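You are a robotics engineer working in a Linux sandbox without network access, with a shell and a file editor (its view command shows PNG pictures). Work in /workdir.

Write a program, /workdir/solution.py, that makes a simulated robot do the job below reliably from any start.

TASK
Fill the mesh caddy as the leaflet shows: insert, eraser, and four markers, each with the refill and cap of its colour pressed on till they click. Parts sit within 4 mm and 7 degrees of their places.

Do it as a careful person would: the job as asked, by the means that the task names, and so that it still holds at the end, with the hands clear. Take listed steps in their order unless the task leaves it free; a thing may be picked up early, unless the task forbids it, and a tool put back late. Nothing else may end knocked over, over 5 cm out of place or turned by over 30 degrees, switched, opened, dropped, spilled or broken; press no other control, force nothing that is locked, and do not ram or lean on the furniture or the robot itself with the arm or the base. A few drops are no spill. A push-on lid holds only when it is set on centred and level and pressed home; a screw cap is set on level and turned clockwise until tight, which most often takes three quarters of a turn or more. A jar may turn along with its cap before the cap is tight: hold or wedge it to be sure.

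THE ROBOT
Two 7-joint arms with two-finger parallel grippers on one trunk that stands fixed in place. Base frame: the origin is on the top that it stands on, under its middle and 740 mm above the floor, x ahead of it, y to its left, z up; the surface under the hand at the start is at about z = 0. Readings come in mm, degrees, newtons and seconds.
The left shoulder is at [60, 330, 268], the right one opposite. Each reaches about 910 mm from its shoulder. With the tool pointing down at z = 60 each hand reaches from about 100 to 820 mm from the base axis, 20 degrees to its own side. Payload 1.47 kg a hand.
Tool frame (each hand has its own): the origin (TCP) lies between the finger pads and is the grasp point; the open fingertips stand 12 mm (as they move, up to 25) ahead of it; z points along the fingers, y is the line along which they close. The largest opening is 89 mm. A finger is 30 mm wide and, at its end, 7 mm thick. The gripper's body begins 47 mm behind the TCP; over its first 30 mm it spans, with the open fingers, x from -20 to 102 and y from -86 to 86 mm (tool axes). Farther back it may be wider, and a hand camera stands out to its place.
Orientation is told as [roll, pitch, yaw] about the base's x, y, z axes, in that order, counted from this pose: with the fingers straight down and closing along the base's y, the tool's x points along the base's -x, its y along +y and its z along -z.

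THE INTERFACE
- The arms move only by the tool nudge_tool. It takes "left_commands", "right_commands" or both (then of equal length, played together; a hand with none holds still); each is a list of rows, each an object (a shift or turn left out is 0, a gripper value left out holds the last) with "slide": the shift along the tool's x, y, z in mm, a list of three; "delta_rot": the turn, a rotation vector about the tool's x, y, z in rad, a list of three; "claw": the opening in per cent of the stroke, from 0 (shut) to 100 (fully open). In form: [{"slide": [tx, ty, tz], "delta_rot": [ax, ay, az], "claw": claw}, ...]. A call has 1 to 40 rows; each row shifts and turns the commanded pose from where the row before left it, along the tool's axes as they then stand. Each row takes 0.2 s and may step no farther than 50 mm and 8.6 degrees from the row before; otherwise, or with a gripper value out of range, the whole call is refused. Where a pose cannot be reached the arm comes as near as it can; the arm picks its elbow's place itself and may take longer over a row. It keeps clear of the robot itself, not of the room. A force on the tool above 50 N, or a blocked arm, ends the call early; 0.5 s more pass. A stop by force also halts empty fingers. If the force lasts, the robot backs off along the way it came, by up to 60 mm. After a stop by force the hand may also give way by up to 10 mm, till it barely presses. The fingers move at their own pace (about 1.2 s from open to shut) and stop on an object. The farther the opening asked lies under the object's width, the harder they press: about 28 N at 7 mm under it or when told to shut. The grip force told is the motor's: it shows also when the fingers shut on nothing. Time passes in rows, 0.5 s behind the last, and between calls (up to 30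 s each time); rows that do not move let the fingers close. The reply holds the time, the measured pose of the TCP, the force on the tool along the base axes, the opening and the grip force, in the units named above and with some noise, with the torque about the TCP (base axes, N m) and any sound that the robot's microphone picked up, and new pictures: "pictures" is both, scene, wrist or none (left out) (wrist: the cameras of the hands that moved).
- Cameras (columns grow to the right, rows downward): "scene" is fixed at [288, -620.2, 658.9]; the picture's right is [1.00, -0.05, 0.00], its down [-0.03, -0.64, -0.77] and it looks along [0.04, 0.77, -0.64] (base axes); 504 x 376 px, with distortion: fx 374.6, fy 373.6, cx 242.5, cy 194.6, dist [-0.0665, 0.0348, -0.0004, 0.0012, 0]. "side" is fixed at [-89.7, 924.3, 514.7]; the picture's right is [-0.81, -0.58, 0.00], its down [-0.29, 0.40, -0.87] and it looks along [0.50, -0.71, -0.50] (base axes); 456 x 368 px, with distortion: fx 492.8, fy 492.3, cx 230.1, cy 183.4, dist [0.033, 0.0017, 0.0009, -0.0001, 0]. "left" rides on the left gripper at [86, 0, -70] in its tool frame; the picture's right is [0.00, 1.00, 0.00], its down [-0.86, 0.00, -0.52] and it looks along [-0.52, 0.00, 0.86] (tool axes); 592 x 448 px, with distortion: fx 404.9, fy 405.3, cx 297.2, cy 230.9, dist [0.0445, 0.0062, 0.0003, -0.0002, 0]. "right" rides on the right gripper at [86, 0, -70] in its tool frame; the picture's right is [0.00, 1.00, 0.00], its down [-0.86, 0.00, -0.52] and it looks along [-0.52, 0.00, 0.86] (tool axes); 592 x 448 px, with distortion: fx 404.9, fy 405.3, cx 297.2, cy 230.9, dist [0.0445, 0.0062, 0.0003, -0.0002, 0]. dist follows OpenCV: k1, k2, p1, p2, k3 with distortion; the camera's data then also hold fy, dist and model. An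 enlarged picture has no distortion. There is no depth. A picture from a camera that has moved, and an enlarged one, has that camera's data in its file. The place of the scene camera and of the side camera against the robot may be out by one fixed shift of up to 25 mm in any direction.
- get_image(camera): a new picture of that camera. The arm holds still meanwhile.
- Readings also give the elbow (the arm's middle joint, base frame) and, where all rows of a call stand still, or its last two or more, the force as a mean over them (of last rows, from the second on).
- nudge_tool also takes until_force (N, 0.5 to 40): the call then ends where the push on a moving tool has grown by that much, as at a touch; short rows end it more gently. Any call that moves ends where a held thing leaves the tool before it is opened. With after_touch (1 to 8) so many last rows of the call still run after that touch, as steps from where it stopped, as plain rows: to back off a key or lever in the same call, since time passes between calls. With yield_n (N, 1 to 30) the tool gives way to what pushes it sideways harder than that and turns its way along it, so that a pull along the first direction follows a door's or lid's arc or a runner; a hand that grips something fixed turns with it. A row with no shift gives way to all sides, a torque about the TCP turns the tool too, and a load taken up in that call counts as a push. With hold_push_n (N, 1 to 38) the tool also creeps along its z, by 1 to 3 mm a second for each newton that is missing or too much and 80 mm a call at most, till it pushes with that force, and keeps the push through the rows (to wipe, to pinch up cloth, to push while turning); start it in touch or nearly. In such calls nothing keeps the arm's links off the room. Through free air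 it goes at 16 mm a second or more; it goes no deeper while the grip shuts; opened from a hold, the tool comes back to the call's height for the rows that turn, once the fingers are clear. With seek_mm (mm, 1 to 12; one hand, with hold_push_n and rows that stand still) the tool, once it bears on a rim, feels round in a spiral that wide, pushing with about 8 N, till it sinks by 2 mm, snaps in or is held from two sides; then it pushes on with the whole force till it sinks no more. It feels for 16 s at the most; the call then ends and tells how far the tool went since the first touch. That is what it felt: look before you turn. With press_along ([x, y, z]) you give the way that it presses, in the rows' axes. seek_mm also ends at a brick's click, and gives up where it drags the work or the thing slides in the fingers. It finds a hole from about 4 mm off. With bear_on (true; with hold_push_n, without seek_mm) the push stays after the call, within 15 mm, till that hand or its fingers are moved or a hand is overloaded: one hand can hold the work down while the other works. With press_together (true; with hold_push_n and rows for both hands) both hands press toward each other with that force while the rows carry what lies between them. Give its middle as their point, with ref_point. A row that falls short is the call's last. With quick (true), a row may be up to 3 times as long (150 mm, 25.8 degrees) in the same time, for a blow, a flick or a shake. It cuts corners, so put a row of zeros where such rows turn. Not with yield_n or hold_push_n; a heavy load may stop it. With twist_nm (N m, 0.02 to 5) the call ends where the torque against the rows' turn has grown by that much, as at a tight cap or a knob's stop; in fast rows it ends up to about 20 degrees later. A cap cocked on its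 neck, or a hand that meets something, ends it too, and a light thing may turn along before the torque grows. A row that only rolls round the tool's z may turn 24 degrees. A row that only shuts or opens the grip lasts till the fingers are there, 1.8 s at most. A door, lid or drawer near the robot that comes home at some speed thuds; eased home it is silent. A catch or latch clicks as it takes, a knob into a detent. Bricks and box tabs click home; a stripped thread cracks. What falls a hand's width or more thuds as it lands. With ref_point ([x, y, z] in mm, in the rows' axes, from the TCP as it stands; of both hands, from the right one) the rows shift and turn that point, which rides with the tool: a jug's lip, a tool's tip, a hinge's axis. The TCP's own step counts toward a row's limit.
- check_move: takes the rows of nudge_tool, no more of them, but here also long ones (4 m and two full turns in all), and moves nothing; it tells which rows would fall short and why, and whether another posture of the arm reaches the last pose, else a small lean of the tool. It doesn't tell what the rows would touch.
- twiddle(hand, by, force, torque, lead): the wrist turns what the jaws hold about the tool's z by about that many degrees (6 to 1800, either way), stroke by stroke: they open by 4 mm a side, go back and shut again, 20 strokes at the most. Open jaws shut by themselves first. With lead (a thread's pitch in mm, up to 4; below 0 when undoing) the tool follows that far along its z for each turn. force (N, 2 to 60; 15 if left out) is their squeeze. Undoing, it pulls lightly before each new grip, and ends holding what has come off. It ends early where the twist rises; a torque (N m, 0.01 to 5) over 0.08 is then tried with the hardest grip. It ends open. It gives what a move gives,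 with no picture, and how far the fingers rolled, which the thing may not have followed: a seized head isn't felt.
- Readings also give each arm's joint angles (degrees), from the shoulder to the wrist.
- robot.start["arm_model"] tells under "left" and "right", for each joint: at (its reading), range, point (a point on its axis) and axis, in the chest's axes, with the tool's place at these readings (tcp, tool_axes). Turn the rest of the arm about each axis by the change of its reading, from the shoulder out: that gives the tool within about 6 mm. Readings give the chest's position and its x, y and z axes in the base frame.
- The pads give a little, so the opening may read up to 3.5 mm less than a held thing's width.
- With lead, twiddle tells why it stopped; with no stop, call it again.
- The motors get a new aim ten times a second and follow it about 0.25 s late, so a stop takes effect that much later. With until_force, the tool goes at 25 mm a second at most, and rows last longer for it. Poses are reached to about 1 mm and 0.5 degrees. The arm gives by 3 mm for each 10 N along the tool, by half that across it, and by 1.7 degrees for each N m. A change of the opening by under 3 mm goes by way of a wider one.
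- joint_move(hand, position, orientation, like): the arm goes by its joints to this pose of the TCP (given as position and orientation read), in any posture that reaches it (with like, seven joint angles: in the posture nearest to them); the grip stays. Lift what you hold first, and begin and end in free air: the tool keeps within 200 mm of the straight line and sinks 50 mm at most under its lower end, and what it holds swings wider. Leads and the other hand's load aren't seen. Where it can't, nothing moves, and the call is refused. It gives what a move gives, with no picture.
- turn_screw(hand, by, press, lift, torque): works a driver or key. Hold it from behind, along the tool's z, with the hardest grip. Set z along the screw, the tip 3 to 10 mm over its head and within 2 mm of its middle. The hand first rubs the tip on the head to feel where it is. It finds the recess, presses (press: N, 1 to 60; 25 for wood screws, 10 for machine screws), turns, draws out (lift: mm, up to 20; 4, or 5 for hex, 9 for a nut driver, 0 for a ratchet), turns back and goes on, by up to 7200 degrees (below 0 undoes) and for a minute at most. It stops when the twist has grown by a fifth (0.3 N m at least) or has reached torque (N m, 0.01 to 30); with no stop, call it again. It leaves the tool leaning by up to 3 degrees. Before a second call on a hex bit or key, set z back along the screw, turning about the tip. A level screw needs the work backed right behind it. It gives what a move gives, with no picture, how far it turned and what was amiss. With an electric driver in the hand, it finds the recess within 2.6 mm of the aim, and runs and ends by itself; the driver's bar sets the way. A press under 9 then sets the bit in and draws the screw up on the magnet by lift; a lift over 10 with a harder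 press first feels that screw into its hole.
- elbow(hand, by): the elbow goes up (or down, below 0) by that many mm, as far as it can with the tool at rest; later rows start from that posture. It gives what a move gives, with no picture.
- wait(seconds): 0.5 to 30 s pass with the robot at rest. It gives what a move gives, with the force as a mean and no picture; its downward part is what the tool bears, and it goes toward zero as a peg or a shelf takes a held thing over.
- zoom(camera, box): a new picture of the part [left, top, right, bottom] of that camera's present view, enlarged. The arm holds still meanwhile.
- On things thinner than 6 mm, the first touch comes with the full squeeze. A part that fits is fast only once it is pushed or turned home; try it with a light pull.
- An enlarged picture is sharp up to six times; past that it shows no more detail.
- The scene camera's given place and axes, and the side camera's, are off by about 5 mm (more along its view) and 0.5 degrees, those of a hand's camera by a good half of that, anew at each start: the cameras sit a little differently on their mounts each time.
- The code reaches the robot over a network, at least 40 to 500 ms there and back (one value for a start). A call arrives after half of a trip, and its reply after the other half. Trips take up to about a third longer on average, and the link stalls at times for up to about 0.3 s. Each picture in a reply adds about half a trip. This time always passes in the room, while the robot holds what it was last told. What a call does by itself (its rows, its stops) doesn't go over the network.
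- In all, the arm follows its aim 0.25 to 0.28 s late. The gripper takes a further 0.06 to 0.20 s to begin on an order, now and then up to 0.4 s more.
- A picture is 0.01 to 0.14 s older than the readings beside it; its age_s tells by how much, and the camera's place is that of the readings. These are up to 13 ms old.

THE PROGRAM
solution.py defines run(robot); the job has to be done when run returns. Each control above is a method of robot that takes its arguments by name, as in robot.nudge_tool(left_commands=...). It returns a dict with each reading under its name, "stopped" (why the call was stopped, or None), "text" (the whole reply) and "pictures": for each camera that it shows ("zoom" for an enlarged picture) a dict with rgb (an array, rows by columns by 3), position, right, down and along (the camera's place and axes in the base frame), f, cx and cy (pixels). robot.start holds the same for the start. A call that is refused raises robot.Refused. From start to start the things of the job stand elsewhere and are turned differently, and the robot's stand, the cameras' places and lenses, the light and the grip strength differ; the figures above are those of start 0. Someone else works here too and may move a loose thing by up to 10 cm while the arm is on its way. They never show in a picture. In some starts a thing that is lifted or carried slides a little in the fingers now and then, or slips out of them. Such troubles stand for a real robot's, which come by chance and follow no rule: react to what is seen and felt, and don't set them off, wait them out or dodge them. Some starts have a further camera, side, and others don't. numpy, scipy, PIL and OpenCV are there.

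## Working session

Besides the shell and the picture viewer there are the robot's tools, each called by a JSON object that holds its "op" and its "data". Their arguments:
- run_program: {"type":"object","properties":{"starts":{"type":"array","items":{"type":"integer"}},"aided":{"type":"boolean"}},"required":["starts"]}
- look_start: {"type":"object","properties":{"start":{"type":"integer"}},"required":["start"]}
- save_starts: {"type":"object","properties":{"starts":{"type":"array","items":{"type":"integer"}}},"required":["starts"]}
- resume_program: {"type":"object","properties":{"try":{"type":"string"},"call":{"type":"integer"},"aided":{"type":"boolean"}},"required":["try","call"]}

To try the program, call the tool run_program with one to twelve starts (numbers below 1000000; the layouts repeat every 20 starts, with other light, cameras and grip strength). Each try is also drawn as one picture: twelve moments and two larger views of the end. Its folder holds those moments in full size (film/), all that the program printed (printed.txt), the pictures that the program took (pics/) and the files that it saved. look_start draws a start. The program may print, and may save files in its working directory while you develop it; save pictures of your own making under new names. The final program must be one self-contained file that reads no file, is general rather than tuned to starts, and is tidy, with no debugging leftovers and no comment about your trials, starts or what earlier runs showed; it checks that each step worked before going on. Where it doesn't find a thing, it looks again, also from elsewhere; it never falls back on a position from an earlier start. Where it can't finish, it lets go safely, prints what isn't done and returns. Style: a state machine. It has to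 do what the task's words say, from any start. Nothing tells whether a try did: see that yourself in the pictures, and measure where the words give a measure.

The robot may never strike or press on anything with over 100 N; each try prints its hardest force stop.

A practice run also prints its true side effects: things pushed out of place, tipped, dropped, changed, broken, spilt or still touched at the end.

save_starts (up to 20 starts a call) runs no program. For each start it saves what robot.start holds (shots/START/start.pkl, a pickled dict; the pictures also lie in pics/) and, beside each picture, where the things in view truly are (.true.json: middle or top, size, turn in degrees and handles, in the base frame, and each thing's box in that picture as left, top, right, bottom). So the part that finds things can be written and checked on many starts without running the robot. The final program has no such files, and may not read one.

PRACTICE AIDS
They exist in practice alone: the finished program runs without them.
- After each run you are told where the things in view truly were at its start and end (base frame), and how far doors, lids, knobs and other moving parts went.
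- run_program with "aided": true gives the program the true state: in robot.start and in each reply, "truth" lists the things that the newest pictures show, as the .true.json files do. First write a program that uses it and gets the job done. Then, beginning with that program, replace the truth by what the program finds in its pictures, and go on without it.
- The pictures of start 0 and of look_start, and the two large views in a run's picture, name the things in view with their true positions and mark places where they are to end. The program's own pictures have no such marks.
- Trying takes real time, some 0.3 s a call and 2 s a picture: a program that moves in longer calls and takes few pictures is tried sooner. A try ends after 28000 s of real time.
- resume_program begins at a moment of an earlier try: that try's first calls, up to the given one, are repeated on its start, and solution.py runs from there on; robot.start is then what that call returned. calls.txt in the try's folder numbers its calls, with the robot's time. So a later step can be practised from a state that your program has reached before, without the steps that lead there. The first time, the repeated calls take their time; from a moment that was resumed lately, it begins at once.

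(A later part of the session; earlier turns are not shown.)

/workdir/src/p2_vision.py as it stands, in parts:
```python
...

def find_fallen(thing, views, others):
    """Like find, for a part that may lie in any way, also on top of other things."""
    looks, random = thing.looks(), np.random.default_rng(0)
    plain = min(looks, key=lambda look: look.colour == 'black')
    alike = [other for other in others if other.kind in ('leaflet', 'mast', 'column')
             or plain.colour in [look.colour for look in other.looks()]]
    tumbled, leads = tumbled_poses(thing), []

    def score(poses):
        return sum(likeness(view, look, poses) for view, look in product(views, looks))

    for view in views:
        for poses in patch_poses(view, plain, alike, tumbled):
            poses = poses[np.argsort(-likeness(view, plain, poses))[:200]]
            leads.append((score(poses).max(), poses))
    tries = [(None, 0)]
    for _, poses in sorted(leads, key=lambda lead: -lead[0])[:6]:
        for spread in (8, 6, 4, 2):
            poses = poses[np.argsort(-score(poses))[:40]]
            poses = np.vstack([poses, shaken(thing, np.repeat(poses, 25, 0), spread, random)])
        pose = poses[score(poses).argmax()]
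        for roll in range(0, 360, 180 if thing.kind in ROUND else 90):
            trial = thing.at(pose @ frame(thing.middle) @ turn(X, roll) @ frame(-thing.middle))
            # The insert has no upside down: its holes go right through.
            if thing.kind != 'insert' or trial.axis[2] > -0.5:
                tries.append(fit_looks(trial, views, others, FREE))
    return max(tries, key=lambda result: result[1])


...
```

```bash
cd /workdir && for s in 200 201 203 204 205 207 208 209 212 214 217 219; do echo "== $s"; grep "DROP\|located\|find_fallen" runs/029_start$s/log.txt | sed 's/np.True_//; s/^ *//' | awk '!/find_fallen/{print prev " | " $0; prev=""} /find_fallen/{ if (prev!="") print prev; prev=$0}' | sed 's/find_fallen/ff/; s/views=/v/; s/v[0-9]* located [a-z ]*stray/stray/' | cut -c1-190 | uniq | head -16; done
```

```text
== 200
 | DROP insert f=0.85 at [363.0,55.0,192.0]
ff insert v4 q=0.92 ('[405.0,-9.0,26.0]', 'ERR[-0.6,-0.3,0.1] yaw 0.3 tilt 180') | stray=False [405.0,-9.0,26.0] up=[0.0,0.0,1.0] ERR[-1.1,-0.2,0.0] yaw 0.3 tilt 180
 | DROP red barrel f=0.71 at [385.0,225.0,174.0]
ff red barrel v4 q=0.76 ('[431.0,184.0,11.0]', 'ERR[0.4,-0.2,0.1] tilt 90.1/90') | stray=False [432.0,184.0,10.0] up=[-1.0,0.0,-0.0] ERR[1.0,-0.3,-0.8] tilt 90.0/90
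 | DROP blue refill f=0.95 at [382.0,100.0,198.0]
ff blue refill v16 q=0.70 ('[382.0,101.0,104.0]', 'ERR[-0.7,-0.9,1.1] tilt 0.8/0')
ff blue refill v4 q=0.61 ('[383.0,101.0,103.0]', 'ERR[-0.0,-1.0,0.1] tilt 0.3/0') | stray=True [383.0,101.0,103.0] up=[-0.0,0.01,1.0] ERR[-0.0,-1.0,0.1] tilt 0.3/0
 | DROP black cap f=0.88 at [306.0,80.0,184.0]
ff black cap v4 q=0.12 ('[285.0,101.0,39.0]', 'ERR[18.0,-45.5,28.0] tilt 61.2/90') | stray=False [268.0,146.0,11.0] up=[-1.0,0.0,0.0] ERR[1.0,-1.0,0.2] tilt 90.0/90
 | DROP eraser f=0.94 at [413.0,437.0,198.0]
ff eraser v4 q=0.89 ('[414.0,444.0,16.0]', 'ERR[0.6,-0.9,0.0] yaw -0.8 tilt 0') | stray=False [414.0,445.0,16.0] up=[-0.0,0.0,1.0] ERR[0.6,-0.3,-0.0] yaw -0.5 tilt 0
== 201
 | DROP insert f=0.74 at [356.0,-43.0,179.0]
ff insert v8 q=0.55 ('[362.0,-119.0,92.0]', 'ERR[-21.7,4.5,61.3] yaw -77.0 tilt 112')
ff insert v4 q=0.96 ('[384.0,-123.0,32.0]', 'ERR[0.4,0.3,0.6] yaw -0.3 tilt 112') | stray=True [384.0,-123.0,32.0] up=[0.0,0.93,-0.37] ERR[0.4,0.3,0.6] yaw -0.3 tilt 112
ff insert v4 q=0.82 ('[419.0,-321.0,75.0]', 'ERR[-0.9,-0.7,0.3] yaw -38.2 tilt 90') | stray=True [419.0,-321.0,75.0] up=[-1.0,-0.0,0.0] ERR[-0.9,-0.7,0.3] yaw -38.2 tilt 90
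ff insert v4 q=0.96 ('[240.0,-461.0,26.0]', '') | stray=False [240.0,-460.0,26.0] up=[0.0,-0.0,1.0] 
 | DROP blue barrel f=0.68 at [307.0,45.0,176.0]
ff blue barrel v4 q=0.79 ('[229.0,10.0,11.0]', 'ERR[1.2,0.3,-0.4] tilt 90.1/90') | stray=False [229.0,10.0,10.0] up=[-1.0,0.0,-0.0] ERR[1.0,0.4,-0.7] tilt 90.0/90
 | DROP black refill f=0.75 at [308.0,-103.0,207.0]
ff black refill v4 q=0.60 ('[309.0,-104.0,48.0]', 'ERR[0.3,-0.4,0.6] tilt 0.1/0')
ff black refill v4 q=0.23 ('[313.0,-99.0,48.0]', 'ERR[4.0,4.6,0.9] tilt 8.4/0') | stray=False [312.0,-107.0,51.0] up=[-0.0,-0.0,1.0] ERR[2.7,-2.6,3.8] tilt 0.0/0
 | DROP black cap f=0.89 at [315.0,-78.0,180.0]
ff black cap v4 q=0.80 ('[242.0,-141.0,12.0]', 'ERR[0.4,-0.6,0.5] tilt 89.8/90') | stray=False [242.0,-140.0,11.0] up=[-1.0,-0.0,0.0] ERR[0.1,-0.3,0.2] tilt 90.0/90
== 203
 | DROP insert f=0.65 at [394.0,-93.0,176.0]
ff insert v8 q=0.71 ('[481.0,-97.0,23.0]', 'ERR[2.4,1.0,-0.4] yaw -0.1 tilt 90')
ff insert v4 q=0.79 ('[478.0,-97.0,23.0]', 'ERR[-0.8,0.9,0.4] yaw -0.3 tilt 90') | stray=True [478.0,-97.0,23.0] up=[0.0,-1.0,0.01] ERR[-0.8,0.9,0.4] yaw -0.3 tilt 90
ff insert v4 q=0.85 ('[419.0,-460.0,75.0]', 'ERR[0.3,1.2,-0.1] yaw -8.5 tilt 90') | stray=True [419.0,-460.0,75.0] up=[-1.0,0.0,0.0] ERR[0.3,1.2,-0.1] yaw -8.5 tilt 90
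ff insert v4 q=0.96 ('[415.0,456.0,26.0]', 'ERR[0.1,0.9,0.3] yaw 0.3 tilt 0') | stray=False [415.0,456.0,26.0] up=[0.0,0.0,1.0] ERR[0.2,1.0,0.0] yaw 0.2 tilt 0
 | DROP black barrel f=0.90 at [328.0,-67.0,189.0]
ff black barrel v16 q=0.29 ('[327.0,-25.0,42.0]', 'ERR[-6.2,44.1,-61.9] tilt 119.5/0')
ff black barrel v16 q=0.30 ('[328.0,-24.0,46.0]', 'ERR[-5.5,44.8,-58.3] tilt 132.6/0')
ff black barrel v16 q=0.36 ('[314.0,-20.0,50.0]', 'ERR[-19.4,49.2,-54.4] tilt 89.4/0')
ff black barrel v16 q=0.29 ('[334.0,-19.0,62.0]', 'ERR[1.0,49.6,-42.0] tilt 118.3/0')
ff black barrel v16 q=0.46 ('[330.0,-8.0,38.0]', 'ERR[-2.6,61.0,-65.9] tilt 60.6/0')
ff black barrel v4 q=0.19 ('[266.0,98.0,24.0]', 'ERR[-66.8,167.4,-79.6] tilt 117.1/0')
ff black barrel v16 q=0.46 ('[321.0,-20.0,49.0]', 'ERR[-11.5,48.6,-54.6] tilt 90.7/0')
ff black barrel v4 q=0.70 ('[332.0,-68.0,96.0]', 'ERR[-0.8,0.9,-8.0] tilt 179.5/0') | stray=True [332.0,-68.0,96.0] up=[-0.0,0.01,-1.0] ERR[-0.8,0.9,-8.0] tilt 179.5/0
ff black barrel v4 q=0.81 ('[413.0,459.0,11.0]', 'ERR[0.8,-0.2,-0.1] tilt 90.0/90') | stray=False [413.0,458.0,10.0] up=[-1.0,0.0,-0.0] ERR[1.1,-0.6,-0.8] tilt 90.0/90
 | DROP red refill f=0.92 at [324.0,-68.0,197.0]
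== 204
 | DROP insert f=0.73 at [308.0,-11.0,176.0]
ff insert v4 q=0.96 ('[309.0,-11.0,44.0]', 'ERR[0.1,0.5,0.0] yaw -0.1 tilt 0') | stray=True [309.0,-11.0,44.0] up=[-0.0,-0.0,1.0] ERR[0.1,0.5,0.0] yaw -0.1 tilt 0
 | DROP black barrel f=0.64 at [294.0,34.0,172.0]
ff black barrel v4 q=0.71 ('[305.0,-15.0,21.0]', 'ERR[0.7,0.9,0.3] tilt 81.7/82') | stray=True [305.0,-15.0,21.0] up=[-0.96,-0.24,0.15] ERR[0.7,0.9,0.3] tilt 81.7/82
 | DROP blue refill f=0.91 at [265.0,6.0,199.0]
ff blue refill v16 q=0.91 ('[322.0,51.0,24.0]', 'ERR[0.2,-0.5,1.9] tilt 72.9/74')
ff blue refill v4 q=0.80 ('[322.0,51.0,23.0]', 'ERR[0.1,-0.9,0.5] tilt 74.0/74') | stray=True [322.0,51.0,23.0] up=[-0.96,0.08,0.28] ERR[0.1,-0.9,0.5] tilt 74.0/74
 | DROP green cap f=0.88 at [286.0,10.0,195.0]
ff green cap v16 q=0.94 ('[297.0,38.0,16.0]', 'ERR[0.4,-0.1,1.3] tilt 87.0/89')
ff green cap v4 q=0.92 ('[297.0,38.0,16.0]', 'ERR[0.5,-0.3,0.9] tilt 89.0/89') | stray=True [297.0,38.0,16.0] up=[-0.78,-0.63,0.02] ERR[0.5,-0.3,0.9] tilt 89.0/89
ff green cap v4 q=0.99 ('[401.0,220.0,21.0]', 'ERR[0.8,-1.2,-1.9] tilt 179.9/0') | stray=False [400.0,220.0,22.0] up=[0.0,0.0,1.0] ERR[0.5,-1.5,-0.5] tilt 0.0/0
 | DROP eraser f=0.79 at [345.0,9.0,168.0]
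ff eraser v16 q=0.83 ('[395.0,14.0,24.0]', 'ERR[-0.0,-0.2,-1.2] yaw 0.5 tilt 90')
ff eraser v4 q=0.73 ('[395.0,13.0,25.0]', 'ERR[-0.3,-0.7,0.1] yaw 0.5 tilt 90') | stray=True [395.0,13.0,25.0] up=[-0.0,1.0,0.04] ERR[-0.3,-0.7,0.1] yaw 0.5 tilt 90
ff eraser v4 q=0.65 ('[401.0,219.0,55.0]', 'ERR[0.4,-0.9,-0.4] yaw 25.7 tilt 90') | stray=True [401.0,219.0,55.0] up=[-1.0,0.01,0.01] ERR[0.4,-0.9,-0.4] yaw 25.7 tilt 90
ff eraser v4 q=0.91 ('[240.0,239.0,16.0]', 'ERR[-0.2,-1.1,-0.1] yaw -0.4 tilt 0') | stray=False [240.0,239.0,16.0] up=[0.0,-0.0,1.0] ERR[0.1,-1.3,-0.0] yaw -0.4 tilt 0
== 205
 | DROP insert f=0.99 at [460.0,116.0,176.0]
 | DROP red barrel f=0.93 at [452.0,152.0,186.0]
ff red barrel v4 q=0.78 ('[427.0,227.0,11.0]', 'ERR[-0.1,0.9,-0.1] tilt 90.1/90') | stray=False [427.0,226.0,10.0] up=[-1.0,0.0,-0.0] ERR[-0.1,0.4,-0.8] tilt 90.0/90
 | DROP blue refill f=0.73 at [457.0,2.0,225.0]
ff blue refill v4 q=0.53 ('[453.0,3.0,47.0]', 'ERR[-0.7,1.2,-0.1] tilt 0.1/0')
ff blue refill v4 q=0.58 ('[453.0,3.0,47.0]', 'ERR[-0.7,1.2,0.0] tilt 0.2/0')
ff blue refill v4 q=0.56 ('[453.0,3.0,47.0]', 'ERR[-0.9,1.2,0.1] tilt 0.1/0')
ff blue refill v4 q=0.57 ('[453.0,3.0,47.0]', 'ERR[-0.6,1.1,0.2] tilt 0.2/0')
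ff blue refill v4 q=0.57 ('[453.0,3.0,47.0]', 'ERR[-0.8,0.9,0.5] tilt 0.4/0')
ff blue refill v4 q=0.58 ('[453.0,3.0,47.0]', 'ERR[-0.8,1.1,0.1] tilt 0.2/0')
== 207
 | DROP insert f=0.75 at [275.0,-20.0,182.0]
ff insert v8 q=0.88 ('[330.0,-72.0,32.0]', 'ERR[3.9,0.5,-3.9] yaw 0.4 tilt 100')
ff insert v4 q=0.86 ('[326.0,-72.0,37.0]', 'ERR[0.5,-0.2,0.5] yaw 0.4 tilt 100') | stray=True [326.0,-72.0,37.0] up=[0.13,-0.98,0.17] ERR[0.5,-0.2,0.5] yaw 0.4 tilt 100
ff insert v4 q=0.88 ('[398.0,-459.0,75.0]', 'ERR[-0.0,-0.0,-0.2] yaw -56.5 tilt 90') | stray=True [398.0,-459.0,75.0] up=[-1.0,-0.0,0.0] ERR[-0.0,-0.0,-0.2] yaw -56.5 tilt 90
ff insert v4 q=0.96 ('[240.0,-460.0,26.0]', 'ERR[0.2,0.1,-0.1] yaw -0.1 tilt 0') | stray=False [240.0,-460.0,26.0] up=[-0.0,-0.0,1.0] ERR[-0.1,0.2,0.0] yaw -0.1 tilt 0
 | DROP black barrel f=0.80 at [261.0,29.0,184.0]
ff black barrel v16 q=0.36 ('[423.0,-174.0,35.0]', 'ERR[162.1,-198.5,-69.0] tilt 103.8/0')
ff black barrel v16 q=0.70 ('[249.0,55.0,36.0]', 'ERR[-11.9,30.7,-68.0] tilt 113.4/0')
ff black barrel v4 q=0.17 ('[231.0,-17.0,65.0]', 'ERR[-29.7,-40.6,-38.8] tilt 61.4/0')
ff black barrel v16 q=0.30 ('[353.0,193.0,10.0]', 'ERR[92.3,169.4,-94.0] tilt 89.1/0')
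ff black barrel v16 q=0.28 ('[418.0,-278.0,17.0]', 'ERR[156.7,-301.5,-87.0] tilt 83.9/0')
ff black barrel v16 q=0.71 ('[278.0,71.0,34.0]', 'ERR[17.4,47.4,-69.6] tilt 133.3/0')
ff black barrel v4 q=0.23 ('[214.0,9.0,24.0]', 'ERR[-46.7,-14.6,-80.4] tilt 73.2/0')
ff black barrel v16 q=0.21 ('[412.0,-289.0,37.0]', 'ERR[150.7,-313.3,-67.3] tilt 95.9/0')
== 208
 | DROP insert f=0.75 at [388.0,-305.0,179.0]
ff insert v8 q=0.66 ('[399.0,-226.0,71.0]', 'ERR[0.1,-3.4,3.7] yaw 0.2 tilt 90')
ff insert v4 q=0.82 ('[399.0,-224.0,67.0]', 'ERR[-0.3,-1.0,-0.0] yaw 0.2 tilt 90') | stray=True [399.0,-224.0,67.0] up=[0.0,-1.0,0.0] ERR[-0.3,-1.0,-0.0] yaw 0.2 tilt 90
ff insert v4 q=0.78 ('[242.0,-322.0,75.0]', 'ERR[0.0,-0.7,-0.2] yaw 5.0 tilt 90') | stray=True [242.0,-322.0,75.0] up=[-1.0,0.0,-0.0] ERR[0.0,-0.7,-0.2] yaw 5.0 tilt 90
ff insert v4 q=0.78 ('[242.0,-322.0,75.0]', 'ERR[-0.1,-1.1,0.1] yaw 78.7 tilt 90') | stray=True [242.0,-322.0,75.0] up=[-1.0,-0.0,0.0] ERR[-0.1,-1.1,0.1] yaw 78.7 tilt 90
ff insert v4 q=0.95 ('[419.0,382.0,26.0]', 'ERR[0.2,-1.4,-0.0] yaw -0.3 tilt 0') | stray=False [419.0,382.0,26.0] up=[-0.0,0.0,1.0] ERR[0.3,-1.4,0.0] yaw -0.3 tilt 0
ff insert v4 q=0.95 ('[423.0,375.0,26.0]', 'ERR[0.1,0.1,-0.0] yaw 0.4 tilt 0') | stray=False [423.0,375.0,26.0] up=[-0.0,0.0,1.0] ERR[-0.0,0.1,0.0] yaw 0.4 tilt 0
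 | DROP blue barrel f=0.68 at [399.0,-70.0,159.0]
ff blue barrel v4 q=0.76 ('[338.0,-60.0,11.0]', 'ERR[0.8,-1.1,0.2] tilt 90.3/90') | stray=False [337.0,-60.0,10.0] up=[-1.0,0.0,0.0] ERR[0.0,-1.4,-0.8] tilt 90.0/90
== 209
 | DROP insert f=0.66 at [294.0,-81.0,175.0]
ff insert v8 q=0.77 ('[340.0,-145.0,36.0]', 'ERR[-0.2,-2.4,4.2] yaw -0.2 tilt 90')
ff insert v4 q=0.89 ('[340.0,-143.0,32.0]', 'ERR[-0.1,-0.4,0.2] yaw -0.5 tilt 90') | stray=True [340.0,-143.0,32.0] up=[0.12,0.99,-0.01] ERR[-0.1,-0.4,0.2] yaw -0.5 tilt 90
ff insert v4 q=0.86 ('[258.0,-460.0,75.0]', 'ERR[-0.2,-0.7,-0.1] yaw -70.2 tilt 90') | stray=True [258.0,-460.0,75.0] up=[-1.0,0.0,-0.0] ERR[-0.2,-0.7,-0.1] yaw -70.2 tilt 90
ff insert v4 q=0.94 ('[319.0,460.0,26.0]', 'ERR[-0.2,-0.4,-0.1] yaw 0.0 tilt 0') | stray=False [319.0,459.0,26.0] up=[-0.0,0.0,1.0] ERR[-0.2,-0.9,0.0] yaw 0.0 tilt 0
 | DROP red barrel f=0.71 at [300.0,88.0,159.0]
ff red barrel v4 q=0.65 ('[304.0,85.0,47.0]', 'ERR[-0.1,0.6,-0.7] tilt 0.2/0') | stray=False [304.0,85.0,48.0] up=[0.0,0.0,1.0] ERR[0.1,0.7,-0.4] tilt 0.0/0
 | DROP black refill f=0.65 at [283.0,-140.0,216.0]
ff black refill v16 q=0.30 ('[294.0,-166.0,51.0]', 'ERR[10.3,-26.6,4.0] tilt 73.5/0')
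ff black refill v16 q=0.32 ('[393.0,-299.0,36.0]', 'ERR[108.5,-160.2,-11.0] tilt 89.7/0')
ff black refill v16 q=0.35 ('[297.0,-168.0,22.0]', 'ERR[12.5,-28.7,-24.5] tilt 66.5/0')
ff black refill v16 q=0.33 ('[294.0,-165.0,56.0]', 'ERR[9.9,-26.2,8.6] tilt 70.8/0')
ff black refill v16 q=0.33 ('[294.0,-165.0,55.0]', 'ERR[10.1,-26.3,7.5] tilt 71.9/0')
ff black refill v16 q=0.33 ('[342.0,-282.0,36.0]', 'ERR[57.9,-143.1,-10.9] tilt 87.1/0')
== 212
 | DROP insert f=0.65 at [230.0,-35.0,216.0]
ff insert v8 q=0.78 ('[235.0,-40.0,22.0]', 'ERR[1.4,1.7,-1.4] yaw 0.0 tilt 90')
ff insert v4 q=0.76 ('[235.0,-41.0,23.0]', 'ERR[0.8,1.0,0.1] yaw 0.1 tilt 90') | stray=True [235.0,-41.0,23.0] up=[0.0,1.0,0.01] ERR[0.8,1.0,0.1] yaw 0.1 tilt 90
ff insert v4 q=0.77 ('[422.0,-360.0,75.0]', 'ERR[0.6,1.1,-0.1] yaw 76.1 tilt 90') | stray=True [422.0,-360.0,75.0] up=[-1.0,0.0,0.0] ERR[0.6,1.1,-0.1] yaw 76.1 tilt 90
ff insert v4 q=0.94 ('[239.0,-440.0,26.0]', '') | stray=False [239.0,-440.0,26.0] up=[0.0,0.0,1.0] 
 | DROP green barrel f=0.74 at [399.0,69.0,179.0]
ff green barrel v4 q=0.74 ('[487.0,176.0,11.0]', 'ERR[0.1,-0.2,-0.3] tilt 90.2/90') | stray=False [487.0,176.0,10.0] up=[-1.0,-0.0,0.0] ERR[0.1,-0.4,-0.7] tilt 90.0/90
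 | DROP green refill f=0.98 at [322.0,-30.0,197.0]
ff green refill v4 q=0.73 ('[432.0,-119.0,8.0]', 'ERR[0.8,0.6,0.1] tilt 87.5/88') | stray=True [432.0,-119.0,8.0] up=[-0.99,-0.12,0.04] ERR[0.8,0.6,0.1] tilt 87.5/88
 | DROP blue cap f=0.85 at [327.0,16.0,188.0]
ff blue cap v4 q=0.97 ('[317.0,152.0,11.0]', 'ERR[-0.5,-0.1,0.3] tilt 89.6/90') | stray=False [316.0,152.0,11.0] up=[-1.0,0.0,-0.0] ERR[-0.8,0.2,0.2] tilt 90.0/90
== 214
 | DROP insert f=0.72 at [359.0,-40.0,176.0]
ff insert v8 q=0.98 ('[357.0,-34.0,70.0]', 'ERR[-0.8,-0.2,-0.1] yaw -0.2 tilt 0')
ff insert v4 q=0.95 ('[357.0,-34.0,70.0]', 'ERR[-0.9,-0.4,0.0] yaw -0.2 tilt 0') | stray=True [357.0,-34.0,70.0] up=[0.0,0.0,1.0] ERR[-0.9,-0.4,0.0] yaw -0.2 tilt 0
 | DROP red barrel f=0.64 at [361.0,132.0,157.0]
ff red barrel v4 q=0.78 ('[301.0,134.0,11.0]', 'ERR[0.2,0.5,0.4] tilt 89.9/90') | stray=False [301.0,134.0,10.0] up=[-1.0,0.0,0.0] ERR[-0.4,0.4,-0.7] tilt 90.0/90
 | DROP green refill f=0.75 at [290.0,51.0,206.0]
ff green refill v4 q=0.48 ('[255.0,46.0,8.0]', 'ERR[-0.7,1.1,0.7] tilt 88.1/88') | stray=False [255.0,45.0,7.0] up=[-1.0,0.0,0.03] ERR[-0.7,0.3,0.3] tilt 88.3/88
 | DROP green cap f=0.67 at [238.0,-2.0,207.0]
ff green cap v4 q=0.93 ('[184.0,93.0,12.0]', 'ERR[0.4,1.1,0.8] tilt 90.6/90') | stray=False [184.0,93.0,11.0] up=[-1.0,0.0,-0.0] ERR[0.3,1.0,0.1] tilt 90.0/90
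 | DROP eraser f=0.62 at [440.0,174.0,168.0]
ff eraser v4 q=0.94 ('[437.0,160.0,16.0]', 'ERR[-0.1,0.0,0.2] yaw 0.2 tilt 0') | stray=False [437.0,160.0,16.0] up=[-0.0,0.0,1.0] ERR[-0.1,0.1,-0.0] yaw 0.2 tilt 0
== 217
 | DROP insert f=0.71 at [409.0,-114.0,206.0]
ff insert v8 q=0.71 ('[457.0,-139.0,27.0]', 'ERR[3.8,-2.4,3.8] yaw -0.7 tilt 90')
ff insert v4 q=0.61 ('[453.0,-137.0,23.0]', 'ERR[0.2,-0.4,-0.2] yaw -0.1 tilt 90') | stray=True [453.0,-137.0,23.0] up=[0.0,-1.0,0.0] ERR[0.2,-0.4,-0.2] yaw -0.1 tilt 90
ff insert v4 q=0.83 ('[239.0,-441.0,75.0]', 'ERR[-0.0,-0.5,0.0] yaw 31.3 tilt 90') | stray=True [239.0,-441.0,75.0] up=[-1.0,0.0,0.0] ERR[-0.0,-0.5,0.0] yaw 31.3 tilt 90
ff insert v4 q=0.95 ('[241.0,-300.0,26.0]', 'ERR[0.6,0.1,0.0] yaw -0.1 tilt 0') | stray=False [241.0,-300.0,26.0] up=[0.0,-0.0,1.0] ERR[0.8,-0.1,0.0] yaw -0.1 tilt 0
 | DROP red barrel f=0.81 at [387.0,105.0,168.0]
ff red barrel v4 q=0.85 ('[300.0,106.0,14.0]', 'ERR[0.1,0.9,0.8] tilt 94.4/94') | stray=True [300.0,106.0,14.0] up=[-0.94,-0.34,-0.08] ERR[0.1,0.9,0.8] tilt 94.4/94
 | DROP black refill f=0.84 at [427.0,27.0,208.0]
ff black refill v4 q=0.18 ('[410.0,90.0,26.0]', 'ERR[-18.2,61.9,-76.9] tilt 56.8/0')
ff black refill v4 q=0.11 ('[380.0,78.0,56.0]', 'ERR[-120.0,9.3,48.1] tilt 58.2/88')
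ff black refill v4 q=0.65 ('[500.0,70.0,8.0]', 'ERR[-0.2,0.9,0.4] tilt 87.7/88') | stray=False [500.0,70.0,7.0] up=[-1.0,0.0,0.03] ERR[-0.2,1.1,-0.7] tilt 88.3/88
 | DROP blue cap f=0.66 at [350.0,16.0,175.0]
ff blue cap v4 q=0.91 ('[243.0,-1.0,11.0]', 'ERR[0.6,0.1,0.4] tilt 90.0/90') | stray=False [243.0,-1.0,11.0] up=[-1.0,0.0,-0.0] ERR[0.9,0.1,0.2] tilt 90.0/90
 | DROP eraser f=0.95 at [334.0,40.0,173.0]
== 219
 | DROP insert f=0.75 at [396.0,-29.0,177.0]
ff insert v8 q=0.90 ('[420.0,-98.0,25.0]', 'ERR[-0.3,-1.5,1.6] yaw -0.3 tilt 90')
ff insert v4 q=0.79 ('[421.0,-98.0,23.0]', 'ERR[0.6,-0.8,0.1] yaw -0.3 tilt 90') | stray=True [421.0,-98.0,23.0] up=[-0.0,-1.0,0.01] ERR[0.6,-0.8,0.1] yaw -0.3 tilt 90
ff insert v4 q=0.88 ('[241.0,-466.0,75.0]', 'ERR[0.5,-1.0,-0.1] yaw 31.3 tilt 90') | stray=True [241.0,-466.0,75.0] up=[-1.0,0.0,-0.0] ERR[0.5,-1.0,-0.1] yaw 31.3 tilt 90
ff insert v4 q=0.85 ('[240.0,-460.0,75.0]', 'ERR[0.2,-1.0,-0.1] yaw 52.1 tilt 90') | stray=True [240.0,-460.0,75.0] up=[-1.0,-0.0,0.0] ERR[0.2,-1.0,-0.1] yaw 52.1 tilt 90
```

```bash
cd /workdir; ls; cat build.sh; wc -l src/*.py src_028/*.py
```

```text
__pycache__
an_moves.py
build.sh
cal1.py
cal_right0.npy
check.py
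data.py
dev.py
dims.py
dry.py
dry2.py
ed.py
endcheck.py
explore_base.py
good_026.py
good_028.py
kin0.py
lib0.py
m1.py
m2.py
mkresume.py
mock.py
mont.py
mounts.pkl
pics
probe_base.py
rect.py
remix.py
rep.py
runs
shots
show.py
solution.py
src
src_028
start0
summ.py
t1.py
t10.py
t11.py
t12.py
t13.py
t14.py
t15.py
t16.py
t17.py
t18.py
t19.py
t2.py
t20.py
t21.py
t22.py
t3.py
t4.py
t5.py
t6.py
t7.py
t8.py
t9.py
v
#!/bin/sh
cd /workdir; cat src/p1_geometry.py src/p2_vision.py src/p3_motion.py src/p4_desk.py src/p5_job.py "$@" > solution.py; python3 -m py_compile solution.py
   262 src/p1_geometry.py
   442 src/p2_vision.py
   379 src/p3_motion.py
   314 src/p4_desk.py
   562 src/p5_job.py
    26 src/x_collect.py
    19 src/x_drop.py
    97 src/x_log.py
    10 src/x_probe.py
    32 src/x_snap.py
   245 src_028/p1_geometry.py
   388 src_028/p2_vision.py
   379 src_028/p3_motion.py
   281 src_028/p4_desk.py
   500 src_028/p5_job.py
    26 src_028/x_collect.py
    20 src_028/x_drop.py
    93 src_028/x_log.py
    10 src_028/x_probe.py
    31 src_028/x_snap.py
  4116 total
```

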